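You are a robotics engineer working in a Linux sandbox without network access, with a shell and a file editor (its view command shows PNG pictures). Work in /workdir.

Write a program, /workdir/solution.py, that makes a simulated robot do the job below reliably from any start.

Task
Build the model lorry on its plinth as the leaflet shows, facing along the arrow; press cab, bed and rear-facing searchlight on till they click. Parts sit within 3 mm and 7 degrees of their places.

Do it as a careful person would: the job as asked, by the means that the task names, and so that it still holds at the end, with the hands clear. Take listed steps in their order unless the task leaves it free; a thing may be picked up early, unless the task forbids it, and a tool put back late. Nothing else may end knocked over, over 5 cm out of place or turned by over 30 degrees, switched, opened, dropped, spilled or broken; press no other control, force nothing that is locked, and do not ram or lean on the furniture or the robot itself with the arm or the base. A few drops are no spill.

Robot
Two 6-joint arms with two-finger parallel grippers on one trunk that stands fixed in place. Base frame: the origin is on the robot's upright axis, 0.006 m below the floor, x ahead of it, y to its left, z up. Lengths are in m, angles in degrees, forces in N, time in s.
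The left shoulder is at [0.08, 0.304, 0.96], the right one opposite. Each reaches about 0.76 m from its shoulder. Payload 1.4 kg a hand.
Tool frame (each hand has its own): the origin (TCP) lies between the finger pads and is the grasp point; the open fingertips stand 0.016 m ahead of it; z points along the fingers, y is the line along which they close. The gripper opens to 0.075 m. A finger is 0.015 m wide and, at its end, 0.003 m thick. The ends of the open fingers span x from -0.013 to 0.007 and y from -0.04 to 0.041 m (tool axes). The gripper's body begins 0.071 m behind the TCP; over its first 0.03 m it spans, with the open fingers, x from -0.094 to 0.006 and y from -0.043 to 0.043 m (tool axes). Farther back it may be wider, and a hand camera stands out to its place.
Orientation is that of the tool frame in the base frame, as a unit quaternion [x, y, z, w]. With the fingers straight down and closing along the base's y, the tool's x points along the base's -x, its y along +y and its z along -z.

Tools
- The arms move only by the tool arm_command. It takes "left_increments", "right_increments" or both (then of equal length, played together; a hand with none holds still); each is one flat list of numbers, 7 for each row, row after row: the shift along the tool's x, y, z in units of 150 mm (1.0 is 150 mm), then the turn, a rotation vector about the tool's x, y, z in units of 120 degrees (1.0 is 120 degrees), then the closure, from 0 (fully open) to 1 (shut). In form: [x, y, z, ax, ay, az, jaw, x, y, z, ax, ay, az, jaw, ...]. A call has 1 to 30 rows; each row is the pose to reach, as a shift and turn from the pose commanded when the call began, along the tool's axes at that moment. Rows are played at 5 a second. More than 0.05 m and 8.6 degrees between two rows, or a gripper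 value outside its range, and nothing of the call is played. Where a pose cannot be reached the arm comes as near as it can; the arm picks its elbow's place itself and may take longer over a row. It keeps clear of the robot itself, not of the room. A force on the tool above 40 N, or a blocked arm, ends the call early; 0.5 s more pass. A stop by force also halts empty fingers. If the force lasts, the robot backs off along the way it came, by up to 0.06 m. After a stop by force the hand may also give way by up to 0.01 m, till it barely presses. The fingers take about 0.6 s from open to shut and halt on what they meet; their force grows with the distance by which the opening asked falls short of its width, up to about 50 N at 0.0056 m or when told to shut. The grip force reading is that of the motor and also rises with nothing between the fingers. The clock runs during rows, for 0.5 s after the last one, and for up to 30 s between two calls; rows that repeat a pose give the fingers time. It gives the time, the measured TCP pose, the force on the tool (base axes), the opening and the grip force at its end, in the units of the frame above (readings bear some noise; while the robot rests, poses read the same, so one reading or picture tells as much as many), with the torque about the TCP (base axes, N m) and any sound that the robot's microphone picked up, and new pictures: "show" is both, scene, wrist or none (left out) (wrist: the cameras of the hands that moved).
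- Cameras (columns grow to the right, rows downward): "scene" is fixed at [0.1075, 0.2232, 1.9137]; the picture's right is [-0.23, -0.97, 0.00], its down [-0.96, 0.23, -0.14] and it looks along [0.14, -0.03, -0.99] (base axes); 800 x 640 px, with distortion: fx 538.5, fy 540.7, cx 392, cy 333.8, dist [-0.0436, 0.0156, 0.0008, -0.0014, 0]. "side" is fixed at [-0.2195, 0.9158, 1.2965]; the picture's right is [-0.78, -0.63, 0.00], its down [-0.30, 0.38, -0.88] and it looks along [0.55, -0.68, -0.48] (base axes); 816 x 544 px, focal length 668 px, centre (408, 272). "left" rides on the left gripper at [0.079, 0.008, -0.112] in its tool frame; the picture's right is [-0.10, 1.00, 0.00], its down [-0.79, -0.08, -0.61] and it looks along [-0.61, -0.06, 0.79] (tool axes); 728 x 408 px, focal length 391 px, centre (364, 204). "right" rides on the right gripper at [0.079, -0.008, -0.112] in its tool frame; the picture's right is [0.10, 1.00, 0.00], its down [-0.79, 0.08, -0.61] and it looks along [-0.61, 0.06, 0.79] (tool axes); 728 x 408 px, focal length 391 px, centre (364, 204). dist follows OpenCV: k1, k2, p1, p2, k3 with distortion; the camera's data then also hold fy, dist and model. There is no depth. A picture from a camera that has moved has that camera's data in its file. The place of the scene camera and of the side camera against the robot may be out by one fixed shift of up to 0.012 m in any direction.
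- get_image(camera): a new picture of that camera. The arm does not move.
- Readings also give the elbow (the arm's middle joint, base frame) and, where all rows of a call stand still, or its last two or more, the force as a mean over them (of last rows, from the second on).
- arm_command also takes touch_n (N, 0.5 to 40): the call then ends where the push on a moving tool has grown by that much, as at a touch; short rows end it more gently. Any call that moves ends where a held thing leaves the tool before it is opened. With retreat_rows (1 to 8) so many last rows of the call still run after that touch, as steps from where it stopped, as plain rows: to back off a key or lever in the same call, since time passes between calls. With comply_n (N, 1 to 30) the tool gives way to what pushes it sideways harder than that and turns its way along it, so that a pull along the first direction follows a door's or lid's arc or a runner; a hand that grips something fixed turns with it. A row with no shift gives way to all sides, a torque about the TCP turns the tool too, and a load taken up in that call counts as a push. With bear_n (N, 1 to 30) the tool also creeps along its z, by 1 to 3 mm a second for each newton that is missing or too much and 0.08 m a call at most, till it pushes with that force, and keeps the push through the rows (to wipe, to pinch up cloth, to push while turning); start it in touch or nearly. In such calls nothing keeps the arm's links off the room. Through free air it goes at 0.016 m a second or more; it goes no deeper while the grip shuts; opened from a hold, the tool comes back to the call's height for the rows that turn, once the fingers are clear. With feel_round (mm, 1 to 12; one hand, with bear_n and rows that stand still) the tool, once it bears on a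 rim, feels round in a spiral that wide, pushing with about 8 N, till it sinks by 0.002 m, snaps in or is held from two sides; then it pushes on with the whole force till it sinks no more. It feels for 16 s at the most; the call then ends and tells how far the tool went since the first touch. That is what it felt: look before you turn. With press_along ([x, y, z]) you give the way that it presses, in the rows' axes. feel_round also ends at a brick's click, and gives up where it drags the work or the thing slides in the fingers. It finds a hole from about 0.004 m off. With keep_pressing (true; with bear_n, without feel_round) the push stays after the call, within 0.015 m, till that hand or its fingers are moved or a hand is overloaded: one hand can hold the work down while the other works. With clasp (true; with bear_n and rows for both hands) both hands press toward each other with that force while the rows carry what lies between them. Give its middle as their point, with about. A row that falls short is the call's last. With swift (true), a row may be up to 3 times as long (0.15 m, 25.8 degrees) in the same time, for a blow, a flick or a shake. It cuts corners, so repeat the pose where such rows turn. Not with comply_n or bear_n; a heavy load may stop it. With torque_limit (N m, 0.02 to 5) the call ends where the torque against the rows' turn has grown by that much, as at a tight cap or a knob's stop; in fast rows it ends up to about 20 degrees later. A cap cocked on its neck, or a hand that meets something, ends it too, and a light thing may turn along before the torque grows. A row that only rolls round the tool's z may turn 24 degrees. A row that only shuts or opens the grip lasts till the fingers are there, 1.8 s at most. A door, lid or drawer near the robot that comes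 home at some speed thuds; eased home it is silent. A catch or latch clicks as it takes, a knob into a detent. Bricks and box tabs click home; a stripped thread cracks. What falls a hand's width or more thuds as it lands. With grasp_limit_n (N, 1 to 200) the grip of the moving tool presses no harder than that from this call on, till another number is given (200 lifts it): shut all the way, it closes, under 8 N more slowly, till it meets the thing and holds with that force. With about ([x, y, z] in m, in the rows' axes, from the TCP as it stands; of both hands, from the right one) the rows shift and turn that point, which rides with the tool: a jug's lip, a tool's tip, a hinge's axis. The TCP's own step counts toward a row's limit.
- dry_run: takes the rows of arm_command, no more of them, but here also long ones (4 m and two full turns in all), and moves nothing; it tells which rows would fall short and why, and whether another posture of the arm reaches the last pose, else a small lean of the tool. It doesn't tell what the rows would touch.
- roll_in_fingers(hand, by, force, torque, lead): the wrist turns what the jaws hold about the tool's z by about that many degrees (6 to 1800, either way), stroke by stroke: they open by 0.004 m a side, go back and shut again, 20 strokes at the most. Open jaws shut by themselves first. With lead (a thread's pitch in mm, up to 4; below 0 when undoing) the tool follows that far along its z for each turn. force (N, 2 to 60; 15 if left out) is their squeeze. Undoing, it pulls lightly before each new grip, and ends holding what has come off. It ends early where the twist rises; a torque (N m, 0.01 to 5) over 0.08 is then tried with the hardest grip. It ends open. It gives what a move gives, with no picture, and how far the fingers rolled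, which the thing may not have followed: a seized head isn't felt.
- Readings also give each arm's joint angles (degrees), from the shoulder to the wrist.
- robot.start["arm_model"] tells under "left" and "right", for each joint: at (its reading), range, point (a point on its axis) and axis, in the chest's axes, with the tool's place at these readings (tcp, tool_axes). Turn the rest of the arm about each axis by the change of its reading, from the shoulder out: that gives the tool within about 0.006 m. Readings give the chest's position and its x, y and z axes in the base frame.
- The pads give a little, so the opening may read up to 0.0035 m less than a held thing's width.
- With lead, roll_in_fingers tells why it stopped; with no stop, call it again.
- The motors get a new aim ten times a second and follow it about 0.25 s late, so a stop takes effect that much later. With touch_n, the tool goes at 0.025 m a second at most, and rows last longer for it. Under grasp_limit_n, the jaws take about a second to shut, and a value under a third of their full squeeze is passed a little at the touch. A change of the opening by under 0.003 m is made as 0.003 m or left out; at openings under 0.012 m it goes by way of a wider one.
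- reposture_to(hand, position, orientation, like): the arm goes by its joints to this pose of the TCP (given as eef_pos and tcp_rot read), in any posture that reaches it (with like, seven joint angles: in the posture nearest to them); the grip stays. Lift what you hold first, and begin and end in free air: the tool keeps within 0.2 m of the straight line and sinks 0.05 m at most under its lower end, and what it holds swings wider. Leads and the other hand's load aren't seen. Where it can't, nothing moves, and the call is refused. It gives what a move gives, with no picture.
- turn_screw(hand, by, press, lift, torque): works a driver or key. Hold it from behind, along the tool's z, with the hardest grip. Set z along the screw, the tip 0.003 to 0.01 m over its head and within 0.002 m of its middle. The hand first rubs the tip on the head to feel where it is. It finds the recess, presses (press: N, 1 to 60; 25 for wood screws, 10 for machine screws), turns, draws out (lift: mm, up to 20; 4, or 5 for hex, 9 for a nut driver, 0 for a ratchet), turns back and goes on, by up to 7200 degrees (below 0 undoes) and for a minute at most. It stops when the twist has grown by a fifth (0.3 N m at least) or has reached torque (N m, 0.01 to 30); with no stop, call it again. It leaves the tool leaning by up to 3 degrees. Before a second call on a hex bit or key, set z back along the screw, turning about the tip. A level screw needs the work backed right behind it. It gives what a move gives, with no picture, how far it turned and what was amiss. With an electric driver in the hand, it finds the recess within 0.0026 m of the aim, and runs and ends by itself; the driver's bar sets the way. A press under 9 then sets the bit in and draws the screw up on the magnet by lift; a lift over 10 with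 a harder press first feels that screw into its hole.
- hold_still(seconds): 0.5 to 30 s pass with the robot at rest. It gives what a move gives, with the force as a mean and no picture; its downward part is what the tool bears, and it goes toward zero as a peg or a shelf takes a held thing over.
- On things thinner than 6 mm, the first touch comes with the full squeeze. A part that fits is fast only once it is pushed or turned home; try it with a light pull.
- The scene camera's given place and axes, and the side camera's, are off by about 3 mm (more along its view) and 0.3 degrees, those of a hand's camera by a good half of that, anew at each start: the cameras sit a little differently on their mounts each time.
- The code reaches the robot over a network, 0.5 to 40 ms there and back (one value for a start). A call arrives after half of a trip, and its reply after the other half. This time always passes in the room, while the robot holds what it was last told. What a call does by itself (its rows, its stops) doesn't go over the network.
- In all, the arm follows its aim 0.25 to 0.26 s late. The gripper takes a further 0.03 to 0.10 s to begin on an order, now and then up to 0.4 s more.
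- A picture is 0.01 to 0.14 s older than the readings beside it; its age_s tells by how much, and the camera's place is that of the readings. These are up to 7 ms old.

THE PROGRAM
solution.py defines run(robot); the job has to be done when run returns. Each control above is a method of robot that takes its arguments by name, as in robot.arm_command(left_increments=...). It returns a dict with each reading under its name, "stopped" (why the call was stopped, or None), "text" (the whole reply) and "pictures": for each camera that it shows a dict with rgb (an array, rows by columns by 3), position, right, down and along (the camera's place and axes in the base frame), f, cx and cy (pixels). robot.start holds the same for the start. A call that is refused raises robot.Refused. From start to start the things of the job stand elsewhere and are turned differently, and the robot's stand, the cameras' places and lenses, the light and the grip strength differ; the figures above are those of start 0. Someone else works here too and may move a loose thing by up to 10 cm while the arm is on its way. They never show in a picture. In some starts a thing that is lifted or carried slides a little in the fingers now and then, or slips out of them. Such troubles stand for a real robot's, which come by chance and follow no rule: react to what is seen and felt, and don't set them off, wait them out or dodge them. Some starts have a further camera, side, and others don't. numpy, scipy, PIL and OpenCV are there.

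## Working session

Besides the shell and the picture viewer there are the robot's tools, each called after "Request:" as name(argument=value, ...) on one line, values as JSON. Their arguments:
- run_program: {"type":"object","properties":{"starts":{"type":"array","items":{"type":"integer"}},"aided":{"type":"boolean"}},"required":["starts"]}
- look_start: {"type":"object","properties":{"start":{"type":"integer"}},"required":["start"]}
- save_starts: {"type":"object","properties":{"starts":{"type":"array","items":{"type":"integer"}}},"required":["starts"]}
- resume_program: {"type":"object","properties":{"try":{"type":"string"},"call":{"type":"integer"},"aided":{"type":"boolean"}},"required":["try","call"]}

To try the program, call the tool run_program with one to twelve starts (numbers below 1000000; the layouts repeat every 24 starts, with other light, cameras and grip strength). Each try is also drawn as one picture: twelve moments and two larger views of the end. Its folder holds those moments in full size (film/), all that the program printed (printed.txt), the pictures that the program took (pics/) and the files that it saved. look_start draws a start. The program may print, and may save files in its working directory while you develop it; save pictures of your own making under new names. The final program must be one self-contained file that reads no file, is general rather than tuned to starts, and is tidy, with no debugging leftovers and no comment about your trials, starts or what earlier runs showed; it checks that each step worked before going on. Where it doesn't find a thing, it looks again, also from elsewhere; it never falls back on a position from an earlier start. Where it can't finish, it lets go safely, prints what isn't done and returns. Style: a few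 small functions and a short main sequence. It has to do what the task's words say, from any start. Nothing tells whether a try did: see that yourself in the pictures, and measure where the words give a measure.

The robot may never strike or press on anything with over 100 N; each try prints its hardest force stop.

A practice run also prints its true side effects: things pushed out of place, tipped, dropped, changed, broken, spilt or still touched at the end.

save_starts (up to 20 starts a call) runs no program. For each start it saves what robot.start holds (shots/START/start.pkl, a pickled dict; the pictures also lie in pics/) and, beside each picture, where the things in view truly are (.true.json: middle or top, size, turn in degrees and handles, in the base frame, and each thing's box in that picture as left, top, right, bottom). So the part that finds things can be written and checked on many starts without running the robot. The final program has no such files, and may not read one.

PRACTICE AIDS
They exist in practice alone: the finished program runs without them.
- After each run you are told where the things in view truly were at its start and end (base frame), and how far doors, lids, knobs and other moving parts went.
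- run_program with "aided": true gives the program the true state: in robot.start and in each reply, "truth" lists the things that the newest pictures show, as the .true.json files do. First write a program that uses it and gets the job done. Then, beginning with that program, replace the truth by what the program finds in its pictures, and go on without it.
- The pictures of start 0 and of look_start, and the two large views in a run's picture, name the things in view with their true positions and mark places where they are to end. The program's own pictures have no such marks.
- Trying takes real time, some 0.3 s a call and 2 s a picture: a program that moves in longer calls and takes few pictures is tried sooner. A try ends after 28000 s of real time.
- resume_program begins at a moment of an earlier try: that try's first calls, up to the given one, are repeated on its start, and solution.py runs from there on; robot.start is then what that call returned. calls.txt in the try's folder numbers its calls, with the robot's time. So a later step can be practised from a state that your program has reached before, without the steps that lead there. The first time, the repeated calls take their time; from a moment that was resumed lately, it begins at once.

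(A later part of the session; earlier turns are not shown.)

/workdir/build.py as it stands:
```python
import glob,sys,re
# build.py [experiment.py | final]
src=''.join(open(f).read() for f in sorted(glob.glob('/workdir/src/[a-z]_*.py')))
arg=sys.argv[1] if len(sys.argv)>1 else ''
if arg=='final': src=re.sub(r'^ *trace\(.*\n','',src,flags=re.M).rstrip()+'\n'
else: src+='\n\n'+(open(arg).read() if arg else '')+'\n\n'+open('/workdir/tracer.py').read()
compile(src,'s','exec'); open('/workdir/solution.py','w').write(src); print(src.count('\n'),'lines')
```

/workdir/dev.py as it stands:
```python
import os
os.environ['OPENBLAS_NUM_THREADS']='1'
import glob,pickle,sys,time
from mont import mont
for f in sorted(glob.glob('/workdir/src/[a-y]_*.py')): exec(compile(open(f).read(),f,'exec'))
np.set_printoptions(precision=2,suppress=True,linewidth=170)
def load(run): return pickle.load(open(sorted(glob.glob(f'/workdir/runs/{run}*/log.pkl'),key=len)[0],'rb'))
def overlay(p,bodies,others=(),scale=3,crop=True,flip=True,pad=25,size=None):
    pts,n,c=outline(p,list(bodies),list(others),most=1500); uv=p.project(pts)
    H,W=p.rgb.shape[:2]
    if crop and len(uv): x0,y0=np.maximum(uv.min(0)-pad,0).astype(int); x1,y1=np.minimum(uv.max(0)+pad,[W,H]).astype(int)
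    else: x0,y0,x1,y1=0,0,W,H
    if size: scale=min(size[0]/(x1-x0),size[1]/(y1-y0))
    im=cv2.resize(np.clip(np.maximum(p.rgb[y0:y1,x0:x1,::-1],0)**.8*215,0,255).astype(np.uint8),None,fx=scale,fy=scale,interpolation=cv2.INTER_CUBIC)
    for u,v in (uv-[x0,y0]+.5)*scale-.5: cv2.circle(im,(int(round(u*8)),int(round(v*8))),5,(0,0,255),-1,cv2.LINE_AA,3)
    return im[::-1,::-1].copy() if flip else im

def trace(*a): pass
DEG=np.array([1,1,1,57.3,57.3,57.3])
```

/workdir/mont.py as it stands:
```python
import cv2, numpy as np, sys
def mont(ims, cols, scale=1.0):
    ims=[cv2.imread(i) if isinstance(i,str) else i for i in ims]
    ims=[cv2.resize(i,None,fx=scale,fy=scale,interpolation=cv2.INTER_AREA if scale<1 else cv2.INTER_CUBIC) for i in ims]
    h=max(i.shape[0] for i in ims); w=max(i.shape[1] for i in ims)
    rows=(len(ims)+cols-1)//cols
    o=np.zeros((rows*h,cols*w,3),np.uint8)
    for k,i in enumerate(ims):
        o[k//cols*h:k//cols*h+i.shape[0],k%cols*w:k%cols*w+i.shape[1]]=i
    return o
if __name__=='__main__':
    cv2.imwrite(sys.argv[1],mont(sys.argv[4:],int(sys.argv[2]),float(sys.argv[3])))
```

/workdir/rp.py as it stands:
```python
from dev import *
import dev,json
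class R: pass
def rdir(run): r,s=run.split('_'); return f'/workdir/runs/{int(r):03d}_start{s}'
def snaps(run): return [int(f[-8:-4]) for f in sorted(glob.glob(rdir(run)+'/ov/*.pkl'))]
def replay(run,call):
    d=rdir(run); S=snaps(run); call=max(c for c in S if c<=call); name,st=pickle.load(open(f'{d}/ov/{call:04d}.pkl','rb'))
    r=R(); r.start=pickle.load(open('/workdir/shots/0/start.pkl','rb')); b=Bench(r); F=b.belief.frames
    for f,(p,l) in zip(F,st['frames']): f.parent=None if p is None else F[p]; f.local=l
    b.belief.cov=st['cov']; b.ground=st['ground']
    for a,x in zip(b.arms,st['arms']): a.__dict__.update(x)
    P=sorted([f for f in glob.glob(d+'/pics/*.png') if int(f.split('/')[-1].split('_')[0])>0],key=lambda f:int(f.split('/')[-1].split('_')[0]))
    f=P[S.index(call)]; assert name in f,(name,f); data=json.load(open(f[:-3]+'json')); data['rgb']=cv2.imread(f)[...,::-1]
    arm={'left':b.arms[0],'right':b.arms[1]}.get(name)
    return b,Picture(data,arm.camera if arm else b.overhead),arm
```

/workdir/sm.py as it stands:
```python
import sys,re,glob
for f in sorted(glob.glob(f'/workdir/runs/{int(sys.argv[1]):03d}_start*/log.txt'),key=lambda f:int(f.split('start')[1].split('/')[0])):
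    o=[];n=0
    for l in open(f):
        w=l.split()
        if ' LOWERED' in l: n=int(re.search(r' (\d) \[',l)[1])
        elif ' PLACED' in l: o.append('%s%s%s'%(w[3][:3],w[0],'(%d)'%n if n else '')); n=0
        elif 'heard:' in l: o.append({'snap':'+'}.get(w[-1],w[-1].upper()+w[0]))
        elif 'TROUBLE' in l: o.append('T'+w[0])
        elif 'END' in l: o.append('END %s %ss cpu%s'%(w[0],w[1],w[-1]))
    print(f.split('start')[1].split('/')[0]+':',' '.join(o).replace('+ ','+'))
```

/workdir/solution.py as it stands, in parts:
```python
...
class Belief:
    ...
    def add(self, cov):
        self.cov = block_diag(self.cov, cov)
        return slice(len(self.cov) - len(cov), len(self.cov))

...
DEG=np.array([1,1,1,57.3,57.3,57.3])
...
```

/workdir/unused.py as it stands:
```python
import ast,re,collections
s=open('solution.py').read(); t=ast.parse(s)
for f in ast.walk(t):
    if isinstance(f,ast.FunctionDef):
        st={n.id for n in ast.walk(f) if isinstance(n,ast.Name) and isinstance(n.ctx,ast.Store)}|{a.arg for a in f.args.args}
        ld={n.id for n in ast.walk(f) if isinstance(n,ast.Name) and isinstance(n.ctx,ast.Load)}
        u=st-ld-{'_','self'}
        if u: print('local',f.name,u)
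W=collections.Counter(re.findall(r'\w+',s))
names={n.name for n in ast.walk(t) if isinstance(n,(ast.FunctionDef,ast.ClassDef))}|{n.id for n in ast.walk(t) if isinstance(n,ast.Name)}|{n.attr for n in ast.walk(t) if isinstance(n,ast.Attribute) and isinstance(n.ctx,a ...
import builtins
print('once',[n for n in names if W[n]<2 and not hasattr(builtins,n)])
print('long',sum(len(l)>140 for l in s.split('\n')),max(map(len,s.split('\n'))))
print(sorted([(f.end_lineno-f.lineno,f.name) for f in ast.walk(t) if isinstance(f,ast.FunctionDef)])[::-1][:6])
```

Request:
run_program(starts=[4008,4003,5001,5002,5003,5004,5005,5006,5007,5008,5009,5010])

```text
start 4008: the program ran to its end; ended at 1718 s after 1428 calls; force stops 0; side effects: none; picture: runs/050_start4008/film.png
truly, at the start (base frame, m): wheel axle middle [0.264, 0.182, 0.766], turned 6.0 degrees; wheel axle middle [0.452, 0.456, 0.766], turned 127.0 degrees; wheel axle middle [0.452, 0.626, 0.766], turned 0.0 degrees; lorry chassis middle [0.252, 0.461, 0.763], turned -75.0 degrees; model radiator middle [0.577, 0.029, 0.765], turned 88.0 degrees; lorry bonnet middle [0.455, -0.31, 0.763], turned 100.0 degrees; spare wheel middle [0.113, 0.498, 0.752], turned -135.0 degrees; side board middle [0.532, -0.09, 0.767], turned -100.0 degrees; side board middle [0.568, -0.097, 0.767], turned -100.0 degrees; tail board middle [0.603, -0.103, 0.767], turned -100.0 degrees; lorry cab middle [0.363, -0.183, 0.769], turned 162.0 degrees; lorry bed middle [0.358, 0.019, 0.771], turned 142.0 degrees; searchlight middle [0.545, -0.25, 0.763], turned -56.0 degrees; slotted block middle [0.568, -0.097, 0.754], turned -100.0 degrees; leaflet middle [0.689, 0.324, 0.878], turned -75.0 degrees
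truly, at the end (base frame, m): wheel axle middle [0.396, 0.278, 0.78], turned 104.0 degrees; wheel axle middle [0.436, 0.119, 0.78], turned 104.0 degrees; wheel axle middle [0.425, 0.165, 0.78], turned -76.0 degrees; lorry chassis middle [0.413, 0.208, 0.792], turned -76.0 degrees; model radiator middle [0.388, 0.308, 0.82], turned -76.0 degrees; lorry bonnet middle [0.396, 0.276, 0.818], turned -76.0 degrees; spare wheel middle [0.433, 0.127, 0.823], turned 25.0 degrees; side board middle [0.468, 0.158, 0.83], turned -76.0 degrees; side board middle [0.389, 0.137, 0.83], turned -76.0 degrees; tail board middle [0.442, 0.093, 0.83], turned -165.0 degrees; lorry cab middle [0.407, 0.231, 0.833], turned -76.0 degrees; lorry bed middle [0.429, 0.145, 0.825], turned -76.0 degrees; searchlight middle [0.424, 0.166, 0.862], turned -75.0 degrees
Setback: the searchlight is not where it was
Setback: the searchlight is not where it was
Setback: the searchlight is not where it was
The lorry is built.

start 4003: the program ran to its end; ended at 1513 s after 1363 calls; force stops 0; side effects: none; picture: runs/050_start4003/film.png
truly, at the start (base frame, m): wheel axle middle [0.639, -0.016, 0.765], turned -96.0 degrees; wheel axle middle [0.458, 0.056, 0.765], turned -95.0 degrees; wheel axle middle [0.623, 0.158, 0.765], turned -26.0 degrees; lorry chassis middle [0.462, 0.261, 0.762], turned -119.0 degrees; model radiator middle [0.566, -0.327, 0.764], turned -94.0 degrees; lorry bonnet middle [0.277, -0.555, 0.762], turned -22.0 degrees; spare wheel middle [0.367, -0.075, 0.751], turned 84.0 degrees; side board middle [0.489, -0.412, 0.766], turned -125.0 degrees; side board middle [0.518, -0.432, 0.766], turned -125.0 degrees; tail board middle [0.548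, -0.453, 0.766], turned -125.0 degrees; lorry cab middle [0.47, -0.572, 0.768], turned -120.0 degrees; lorry bed middle [0.364, -0.413, 0.769], turned 32.0 degrees; searchlight middle [0.374, -0.241, 0.762], turned -5.0 degrees; slotted block middle [0.518, -0.432, 0.753], turned -125.0 degrees
truly, at the end (base frame, m): wheel axle middle [0.536, -0.087, 0.779], turned -102.0 degrees; wheel axle middle [0.5, -0.247, 0.779], turned -102.0 degrees; wheel axle middle [0.511, -0.2, 0.779], turned -102.0 degrees; lorry chassis middle [0.519, -0.157, 0.791], turned -102.0 degrees; model radiator middle [0.541, -0.058, 0.819], turned -102.0 degrees; lorry bonnet middle [0.534, -0.09, 0.817], turned 78.0 degrees; spare wheel middle [0.501, -0.239, 0.822], turned -4.0 degrees; side board middle [0.545, -0.227, 0.829], turned 77.0 degrees; side board middle [0.467, -0.21, 0.829], turned -103.0 degrees; tail board middle [0.493, -0.274, 0.829], turned -13.0 degrees; lorry cab middle [0.524, -0.134, 0.832], turned -102.0 degrees; lorry bed middle [0.505, -0.221, 0.824], turned -103.0 degrees; searchlight middle [0.51, -0.201, 0.861], turned -103.0 degrees
The lorry is built.

start 5001: the program ran to its end; ended at 1780 s after 1432 calls; force stops 1, the hardest at 47 N; side effects: none; picture: runs/050_start5001/film.png
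truly, at the start (base frame, m): wheel axle middle [0.583, 0.246, 0.763], turned -160.0 degrees; wheel axle middle [0.391, 0.049, 0.763], turned -171.0 degrees; wheel axle middle [0.674, 0.378, 0.763], turned 7.0 degrees; lorry chassis middle [0.411, 0.404, 0.76], turned -92.0 degrees; model radiator middle [0.398, -0.055, 0.762], turned -119.0 degrees; lorry bonnet middle [0.301, -0.044, 0.76], turned -39.0 degrees; spare wheel middle [0.643, 0.09, 0.749], turned 30.0 degrees; side board middle [0.547, -0.321, 0.764], turned -71.0 degrees; side board middle [0.581, -0.309, 0.764], turned -71.0 degrees; tail board middle [0.615, -0.298, 0.764], turned -71.0 degrees; lorry cab middle [0.359, -0.372, 0.766], turned -82.0 degrees; lorry bed middle [0.346, -0.176, 0.767], turned 86.0 degrees; searchlight middle [0.494, -0.203, 0.76], turned -15.0 degrees; slotted block middle [0.581, -0.309, 0.751], turned -71.0 degrees
truly, at the end (base frame, m): wheel axle middle [0.504, -0.104, 0.778], turned -101.0 degrees; wheel axle middle [0.534, 0.037, 0.778], turned -130.0 degrees; wheel axle middle [0.513, -0.057, 0.777], turned 79.0 degrees; lorry chassis middle [0.628, -0.493, 0.76], turned 131.0 degrees; model radiator middle [0.694, -0.57, 0.788], turned 131.0 degrees; lorry bonnet middle [0.673, -0.545, 0.786], turned -49.0 degrees; spare wheel middle [0.32, 0.047, 0.749], turned -79.0 degrees; side board middle [0.547, -0.321, 0.764], turned -72.0 degrees; side board middle [0.581, -0.309, 0.764], turned -71.0 degrees; tail board middle [0.615, -0.298, 0.764], turned -71.0 degrees; lorry cab middle [0.643, -0.51, 0.801], turned 130.0 degrees; lorry bed middle [0.585, -0.443, 0.793], turned 130.0 degrees; searchlight middle [0.494, -0.203, 0.76], turned -15.0 degrees
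Setback: the spare wheel is not where it was
Setback: the right arm was stopped: stopped in row 4 (right hand): the force on the tool passed its limit at 47 N (the readings are from after the stop); the commanded pose is now the measured one
Setback: the bonnet is not where it was
Setback: the bonnet is not where it was
Setback: the bonnet is not where it was
Setback: the bonnet is not where it was
Setback: the bonnet is not where it was
Setback: the bonnet is not where it was
Setback: the bonnet is not where it was
Setback: the bonnet is not where it was
Not done: bonnet, radiator, bed, spare wheel, side board, side board, tail board, searchlight

start 5002: the program ran to its end; ended at 1658 s after 1479 calls; force stops 0; side effects: none; picture: runs/050_start5002/film.png
truly, at the start (base frame, m): wheel axle middle [0.466, 0.401, 0.763], turned 25.0 degrees; wheel axle middle [0.329, 0.168, 0.763], turned -84.0 degrees; wheel axle middle [0.363, 0.601, 0.763], turned 3.0 degrees; lorry chassis middle [0.231, 0.4, 0.76], turned -82.0 degrees; model radiator middle [0.444, -0.199, 0.762], turned -77.0 degrees; lorry bonnet middle [0.375, 0.087, 0.76], turned 86.0 degrees; spare wheel middle [0.238, 0.118, 0.749], turned -53.0 degrees; side board middle [0.559, -0.129, 0.764], turned -69.0 degrees; side board middle [0.593, -0.116, 0.764], turned -69.0 degrees; tail board middle [0.626, -0.103, 0.764], turned -69.0 degrees; lorry cab middle [0.448, -0.093, 0.766], turned 18.0 degrees; lorry bed middle [0.313, -0.091, 0.767], turned 132.0 degrees; searchlight middle [0.476, -0.279, 0.76], turned -147.0 degrees
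truly, at the end (base frame, m): wheel axle middle [0.47, 0.082, 0.777], turned 99.0 degrees; wheel axle middle [0.444, 0.244, 0.777], turned -81.0 degrees; wheel axle middle [0.463, 0.129, 0.777], turned -81.0 degrees; lorry chassis middle [0.455, 0.173, 0.789], turned -81.0 degrees; model radiator middle [0.438, 0.274, 0.817], turned -82.0 degrees; lorry bonnet middle [0.443, 0.241, 0.815], turned 99.0 degrees; spare wheel middle [0.468, 0.09, 0.82], turned 70.0 degrees; side board middle [0.426, 0.104, 0.827], turned -80.0 degrees; side board middle [0.504, 0.117, 0.827], turned -80.0 degrees; tail board middle [0.474, 0.055, 0.827], turned 10.0 degrees; lorry cab middle [0.451, 0.196, 0.83], turned -80.0 degrees; lorry bed middle [0.466, 0.108, 0.822], turned -80.0 degrees; searchlight middle [0.462, 0.129, 0.859], turned -80.0 degrees
The lorry is built.

start 5003: the program ran to its end; ended at 1638 s after 1443 calls; force stops 0; side effects: none; picture: runs/050_start5003/film.png
truly, at the start (base frame, m): wheel axle middle [0.431, 0.237, 0.753], turned -105.0 degrees; wheel axle middle [0.317, 0.318, 0.753], turned 86.0 degrees; wheel axle middle [0.54, 0.362, 0.753], turned -7.0 degrees; lorry chassis middle [0.279, 0.145, 0.75], turned 80.0 degrees; model radiator middle [0.52, -0.144, 0.752], turned 51.0 degrees; lorry bonnet middle [0.333, -0.362, 0.75], turned -93.0 degrees; spare wheel middle [0.534, 0.195, 0.739], turned -65.0 degrees; side board middle [0.394, -0.285, 0.754], turned -111.0 degrees; side board middle [0.427, -0.298, 0.754], turned -111.0 degrees; tail board middle [0.461, -0.311, 0.754], turned -111.0 degrees; lorry cab middle [0.297, -0.219, 0.756], turned -157.0 degrees; lorry bed middle [0.269, -0.062, 0.757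], turned -169.0 degrees; searchlight middle [0.396, -0.131, 0.75], turned -154.0 degrees; slotted block middle [0.427, -0.298, 0.741], turned -111.0 degrees; leaflet middle [0.686, 0.047, 0.865], turned -92.0 degrees
truly, at the end (base frame, m): wheel axle middle [0.426, 0.114, 0.767], turned -90.0 degrees; wheel axle middle [0.425, -0.05, 0.767], turned 90.0 degrees; wheel axle middle [0.426, -0.002, 0.767], turned -90.0 degrees; lorry chassis middle [0.426, 0.042, 0.779], turned -90.0 degrees; model radiator middle [0.426, 0.145, 0.807], turned -92.0 degrees; lorry bonnet middle [0.426, 0.112, 0.805], turned 89.0 degrees; spare wheel middle [0.424, -0.041, 0.811], turned 81.0 degrees; side board middle [0.465, -0.021, 0.818], turned -90.0 degrees; side board middle [0.385, -0.021, 0.818], turned -90.0 degrees; tail board middle [0.424, -0.077, 0.818], turned -180.0 degrees; lorry cab middle [0.426, 0.066, 0.821], turned -90.0 degrees; lorry bed middle [0.425, -0.023, 0.813], turned -90.0 degrees; searchlight middle [0.425, -0.002, 0.85], turned -89.0 degrees
Setback: the spare wheel is not where it was
The lorry is built.

start 5004: the program ran to its end; ended at 1647 s after 1542 calls; force stops 0; side effects: none; picture: runs/050_start5004/film.png
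truly, at the start (base frame, m): wheel axle middle [0.538, 0.208, 0.754], turned -167.0 degrees; wheel axle middle [0.55, 0.337, 0.754], turned -37.0 degrees; wheel axle middle [0.426, 0.373, 0.754], turned 85.0 degrees; lorry chassis middle [0.355, 0.078, 0.751], turned -99.0 degrees; model radiator middle [0.297, -0.525, 0.753], turned 84.0 degrees; lorry bonnet middle [0.738, -0.313, 0.751], turned 96.0 degrees; spare wheel middle [0.615, 0.069, 0.74], turned -104.0 degrees; side board middle [0.589, -0.285, 0.755], turned -108.0 degrees; side board middle [0.623, -0.296, 0.755], turned -108.0 degrees; tail board middle [0.658, -0.307, 0.755], turned -108.0 degrees; lorry cab middle [0.492, -0.472, 0.757], turned -40.0 degrees; lorry bed middle [0.308, -0.304, 0.758], turned 100.0 degrees; searchlight middle [0.514, -0.337, 0.751], turned -90.0 degrees
truly, at the end (base frame, m): wheel axle middle [0.503, 0.049, 0.768], turned 85.0 degrees; wheel axle middle [0.488, -0.114, 0.768], turned -96.0 degrees; wheel axle middle [0.492, -0.066, 0.768], turned 85.0 degrees; lorry chassis middle [0.497, -0.023, 0.78], turned -96.0 degrees; model radiator middle [0.506, 0.079, 0.808], turned -95.0 degrees; lorry bonnet middle [0.504, 0.046, 0.806], turned 84.0 degrees; spare wheel middle [0.489, -0.106, 0.812], turned -116.0 degrees; side board middle [0.53, -0.09, 0.819], turned -96.0 degrees; side board middle [0.451, -0.081, 0.819], turned 84.0 degrees; tail board middle [0.484, -0.141, 0.819], turned -5.0 degrees; lorry cab middle [0.499, 0.001, 0.822], turned -96.0 degrees; lorry bed middle [0.49, -0.088, 0.814], turned -96.0 degrees; searchlight middle [0.492, -0.066, 0.85], turned -96.0 degrees
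Setback: no way to bring the bonnet to its place
The lorry is built.

start 5005: the program ran to its end; ended at 1643 s after 1485 calls; force stops 0; side effects: none; picture: runs/050_start5005/film.png
truly, at the start (base frame, m): wheel axle middle [0.602, 0.16, 0.76], turned 22.0 degrees; wheel axle middle [0.54, 0.416, 0.76], turned -170.0 degrees; wheel axle middle [0.423, 0.374, 0.76], turned 148.0 degrees; lorry chassis middle [0.305, 0.339, 0.757], turned -83.0 degrees; model radiator middle [0.594, -0.037, 0.759], turned -32.0 degrees; lorry bonnet middle [0.341, 0.072, 0.757], turned -141.0 degrees; spare wheel middle [0.345, 0.174, 0.746], turned 50.0 degrees; side board middle [0.464, -0.26, 0.761], turned -87.0 degrees; side board middle [0.5, -0.259, 0.761], turned -87.0 degrees; tail board middle [0.536, -0.257, 0.761], turned -87.0 degrees; lorry cab middle [0.696, -0.295, 0.763], turned 83.0 degrees; lorry bed middle [0.377, -0.116, 0.764], turned 19.0 degrees; searchlight middle [0.448, -0.39, 0.757], turned -155.0 degrees; slotted block middle [0.5, -0.259, 0.748], turned -87.0 degrees
truly, at the end (base frame, m): wheel axle middle [0.486, 0.143, 0.774], turned 93.0 degrees; wheel axle middle [0.492, 0.027, 0.774], turned 94.0 degrees; wheel axle middle [0.495, -0.021, 0.774], turned 94.0 degrees; lorry chassis middle [0.49, 0.071, 0.786], turned -86.0 degrees; model radiator middle [0.483, 0.174, 0.814], turned -86.0 degrees; lorry bonnet middle [0.485, 0.14, 0.812], turned -86.0 degrees; spare wheel middle [0.495, -0.012, 0.817], turned -39.0 degrees; side board middle [0.454, 0.007, 0.824], turned -86.0 degrees; side board middle [0.533, 0.011, 0.824], turned -86.0 degrees; tail board middle [0.497, -0.048, 0.824], turned -176.0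 degrees; lorry cab middle [0.488, 0.095, 0.827], turned -86.0 degrees; lorry bed middle [0.494, 0.006, 0.819], turned -86.0 degrees; searchlight middle [0.492, 0.027, 0.856], turned -86.0 degrees
The lorry is built.

start 5006: the program ran to its end; ended at 1821 s after 1675 calls; force stops 0; side effects: none; picture: runs/050_start5006/film.png
truly, at the start (base frame, m): wheel axle middle [0.476, 0.592, 0.756], turned -67.0 degrees; wheel axle middle [0.418, 0.419, 0.756], turned -177.0 degrees; wheel axle middle [0.257, 0.635, 0.756], turned -27.0 degrees; lorry chassis middle [0.292, 0.357, 0.752], turned -92.0 degrees; model radiator middle [0.441, -0.351, 0.755], turned 157.0 degrees; lorry bonnet middle [0.612, -0.221, 0.753], turned -2.0 degrees; spare wheel middle [0.512, -0.023, 0.742], turned -51.0 degrees; side board middle [0.498, -0.121, 0.757], turned -101.0 degrees; side board middle [0.534, -0.128, 0.757], turned -101.0 degrees; tail board middle [0.569, -0.134, 0.757], turned -101.0 degrees; lorry cab middle [0.323, -0.192, 0.759], turned 83.0 degrees; lorry bed middle [0.322, 0.121, 0.76], turned 175.0 degrees; searchlight middle [0.314, -0.085, 0.753], turned 74.0 degrees; slotted block middle [0.534, -0.128, 0.743], turned -101.0 degrees; leaflet middle [0.676, 0.265, 0.868], turned -98.0 degrees
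truly, at the end (base frame, m): wheel axle middle [0.468, 0.1, 0.77], turned -82.0 degrees; wheel axle middle [0.444, 0.262, 0.77], turned 99.0 degrees; wheel axle middle [0.461, 0.147, 0.77], turned -81.0 degrees; lorry chassis middle [0.455, 0.19, 0.781], turned -82.0 degrees; model radiator middle [0.44, 0.292, 0.81], turned -82.0 degrees; lorry bonnet middle [0.444, 0.259, 0.808], turned 98.0 degrees; spare wheel middle [0.467, 0.108, 0.813], turned -66.0 degrees; side board middle [0.503, 0.134, 0.82], turned -81.0 degrees; side board middle [0.425, 0.122, 0.82], turned -81.0 degrees; tail board middle [0.472, 0.072, 0.82], turned -171.0 degrees; lorry cab middle [0.451, 0.213, 0.823], turned -82.0 degrees; lorry bed middle [0.464, 0.125, 0.815], turned -81.0 degrees; searchlight middle [0.461, 0.146, 0.852], turned -82.0 degrees
Setback: the chassis is not where it was
The lorry is built.

start 5007: the program ran to its end; ended at 1485 s after 1225 calls; force stops 0; side effects: none; picture: runs/050_start5007/film.png
truly, at the start (base frame, m): wheel axle middle [0.316, -0.002, 0.754], turned -23.0 degrees; wheel axle middle [0.614, 0.147, 0.754], turned -117.0 degrees; wheel axle middle [0.49, 0.041, 0.754], turned 25.0 degrees; lorry chassis middle [0.284, 0.308, 0.75], turned -114.0 degrees; model radiator middle [0.258, -0.565, 0.753], turned 29.0 degrees; lorry bonnet middle [0.475, -0.307, 0.751], turned -13.0 degrees; spare wheel middle [0.25, 0.103, 0.74], turned 53.0 degrees; side board middle [0.363, -0.421, 0.755], turned -111.0 degrees; side board middle [0.397, -0.433, 0.755], turned -111.0 degrees; tail board middle [0.431, -0.446, 0.755], turned -111.0 degrees; lorry cab middle [0.225, -0.374, 0.756], turned -38.0 degrees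; lorry bed middle [0.272, -0.141, 0.758], turned 70.0 degrees; searchlight middle [0.317, -0.26, 0.751], turned -70.0 degrees; slotted block middle [0.397, -0.433, 0.741], turned -111.0 degrees; leaflet middle [0.694, -0.14, 0.865], turned -104.0 degrees
truly, at the end (base frame, m): wheel axle middle [0.395, -0.149, 0.768], turned -98.0 degrees; wheel axle middle [0.388, -0.197, 0.768], turned 82.0 degrees; lorry chassis middle [0.4, -0.106, 0.779], turned -98.0 degrees; model radiator middle [0.414, -0.004, 0.808], turned -98.0 degrees; lorry bonnet middle [0.41, -0.037, 0.806], turned -98.0 degrees; spare wheel middle [0.388, -0.189, 0.811], turned 2.0 degrees; side board middle [0.431, -0.174, 0.818], turned 82.0 degrees; side board middle [0.351, -0.162, 0.818], turned -98.0 degrees; tail board middle [0.384, -0.224, 0.818], turned 172.0 degrees; lorry cab middle [0.404, -0.082, 0.821], turned -98.0 degrees; lorry bed middle [0.391, -0.17, 0.813], turned -98.0 degrees; searchlight middle [0.394, -0.149, 0.85], turned -98.0 degrees
The lorry is built.

start 5008: the program ran to its end; ended at 1637 s after 1481 calls; force stops 0; side effects: none; picture: runs/050_start5008/film.png
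truly, at the start (base frame, m): wheel axle middle [0.57, 0.233, 0.754], turned 145.0 degrees; wheel axle middle [0.465, 0.222, 0.754], turned 23.0 degrees; wheel axle middle [0.604, 0.358, 0.754], turned 11.0 degrees; lorry chassis middle [0.334, 0.277, 0.75], turned -81.0 degrees; model radiator middle [0.536, -0.178, 0.753], turned 163.0 degrees; lorry bonnet middle [0.402, -0.159, 0.751], turned -92.0 degrees; spare wheel middle [0.367, 0.111, 0.74], turned 170.0 degrees; side board middle [0.534, -0.302, 0.755], turned -111.0 degrees; side board middle [0.568, -0.314, 0.755], turned -111.0 degrees; tail board middle [0.602, -0.327, 0.755], turned -111.0 degrees; lorry cab middle [0.379, -0.405, 0.756], turned -145.0 degrees; lorry bed middle [0.339, -0.003, 0.758], turned 22.0 degrees; searchlight middle [0.552, -0.428, 0.75], turned -132.0 degrees; slotted block middle [0.568, -0.314, 0.741], turned -111.0 degrees
truly, at the end (base frame, m): wheel axle middle [0.505, -0.102, 0.768], turned 91.0 degrees; wheel axle middle [0.501, 0.063, 0.768], turned 91.0 degrees; wheel axle middle [0.504, -0.054, 0.768], turned 91.0 degrees; lorry chassis middle [0.502, -0.01, 0.779], turned -89.0 degrees; model radiator middle [0.5, 0.093, 0.808], turned -87.0 degrees; lorry bonnet middle [0.501, 0.06, 0.806], turned -88.0 degrees; spare wheel middle [0.504, -0.093, 0.811], turned 140.0 degrees; side board middle [0.544, -0.071, 0.818], turned -89.0 degrees; side board middle [0.464, -0.074, 0.818], turned 91.0 degrees; tail board middle [0.505, -0.129, 0.818], turned -179.0 degrees; lorry cab middle [0.502, 0.014, 0.821], turned -89.0 degrees; lorry bed middle [0.504, -0.075, 0.813], turned -89.0 degrees; searchlight middle [0.503, -0.054, 0.85], turned -89.0 degrees
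The lorry is built.

start 5009: the program ran to its end; ended at 1828 s after 1702 calls; force stops 0; side effects: none; picture: runs/050_start5009/film.png
truly, at the start (base frame, m): wheel axle middle [0.515, 0.211, 0.77], turned -100.0 degrees; wheel axle middle [0.672, 0.279, 0.77], turned 51.0 degrees; wheel axle middle [0.629, 0.39, 0.77], turned 104.0 degrees; lorry chassis middle [0.353, 0.407, 0.767], turned -100.0 degrees; model radiator middle [0.255, -0.367, 0.769], turned -162.0 degrees; lorry bonnet middle [0.428, -0.372, 0.767], turned 146.0 degrees; spare wheel middle [0.358, 0.036, 0.756], turned -109.0 degrees; side board middle [0.369, -0.233, 0.771], turned -76.0 degrees; side board middle [0.404, -0.225, 0.771], turned -76.0 degrees; tail board middle [0.439, -0.216, 0.771], turned -76.0 degrees; lorry cab middle [0.235, -0.219, 0.773], turned 157.0 degrees; lorry bed middle [0.264, -0.07, 0.774], turned 0.0 degrees; searchlight middle [0.34, -0.369, 0.767], turned 6.0 degrees; slotted block middle [0.404, -0.225, 0.758], turned -76.0 degrees; leaflet middle [0.731, -0.029, 0.882], turned -106.0 degrees
truly, at the end (base frame, m): wheel axle middle [0.473, 0.112, 0.784], turned -102.0 degrees; wheel axle middle [0.439, -0.049, 0.784], turned 78.0 degrees; wheel axle middle [0.449, -0.002, 0.784], turned 78.0 degrees; lorry chassis middle [0.459, 0.042, 0.796], turned -102.0 degrees; model radiator middle [0.481, 0.142, 0.824], turned -103.0 degrees; lorry bonnet middle [0.474, 0.11, 0.822], turned -103.0 degrees; spare wheel middle [0.44, -0.04, 0.827], turned 46.0 degrees; side board middle [0.406, -0.011, 0.834], turned 77.0 degrees; side board middle [0.484, -0.029, 0.834], turned 78.0 degrees; tail board middle [0.432, -0.075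, 0.834], turned -12.0 degrees; lorry cab middle [0.464, 0.065, 0.837], turned -103.0 degrees; lorry bed middle [0.444, -0.022, 0.829], turned -103.0 degrees; searchlight middle [0.449, -0.001, 0.866], turned -103.0 degrees
Setback: the left arm would not get there
The lorry is built.

start 5010: the program ran to its end; ended at 1725 s after 1612 calls; force stops 0; side effects: none; picture: runs/050_start5010/film.png
truly, at the start (base frame, m): wheel axle middle [0.631, 0.179, 0.759], turned 67.0 degrees; wheel axle middle [0.561, 0.279, 0.759], turned 86.0 degrees; wheel axle middle [0.595, 0.424, 0.759], turned 112.0 degrees; lorry chassis middle [0.422, 0.114, 0.756], turned 75.0 degrees; model radiator middle [0.564, -0.175, 0.758], turned -52.0 degrees; lorry bonnet middle [0.297, 0.017, 0.756], turned -81.0 degrees; spare wheel middle [0.631, 0.026, 0.745], turned -151.0 degrees; side board middle [0.518, -0.3, 0.76], turned -104.0 degrees; side board middle [0.553, -0.308, 0.76], turned -104.0 degrees; tail board middle [0.588, -0.317, 0.76], turned -104.0 degrees; lorry cab middle [0.34, -0.345, 0.762], turned 52.0 degrees; lorry bed middle [0.309, -0.2, 0.763], turned 148.0 degrees; searchlight middle [0.296, -0.053, 0.756], turned 91.0 degrees; slotted block middle [0.553, -0.308, 0.747], turned -104.0 degrees
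truly, at the end (base frame, m): wheel axle middle [0.519, 0.048, 0.773], turned 77.0 degrees; wheel axle middle [0.483, -0.113, 0.773], turned 77.0 degrees; wheel axle middle [0.494, -0.065, 0.773], turned 77.0 degrees; lorry chassis middle [0.503, -0.022, 0.785], turned -103.0 degrees; model radiator middle [0.525, 0.078, 0.813], turned -102.0 degrees; lorry bonnet middle [0.518, 0.046, 0.811], turned 77.0 degrees; spare wheel middle [0.485, -0.104, 0.817], turned -14.0 degrees; side board middle [0.527, -0.093, 0.824], turned -102.0 degrees; side board middle [0.45, -0.075, 0.824], turned 78.0 degrees; tail board middle [0.477, -0.139, 0.824], turned 168.0 degrees; lorry cab middle [0.508, 0.001, 0.827], turned -103.0 degrees; lorry bed middle [0.488, -0.086, 0.819], turned -102.0 degrees; searchlight middle [0.493, -0.065, 0.855], turned -102.0 degrees
Setback: the fingers do not get round the tail board
The lorry is built.
```

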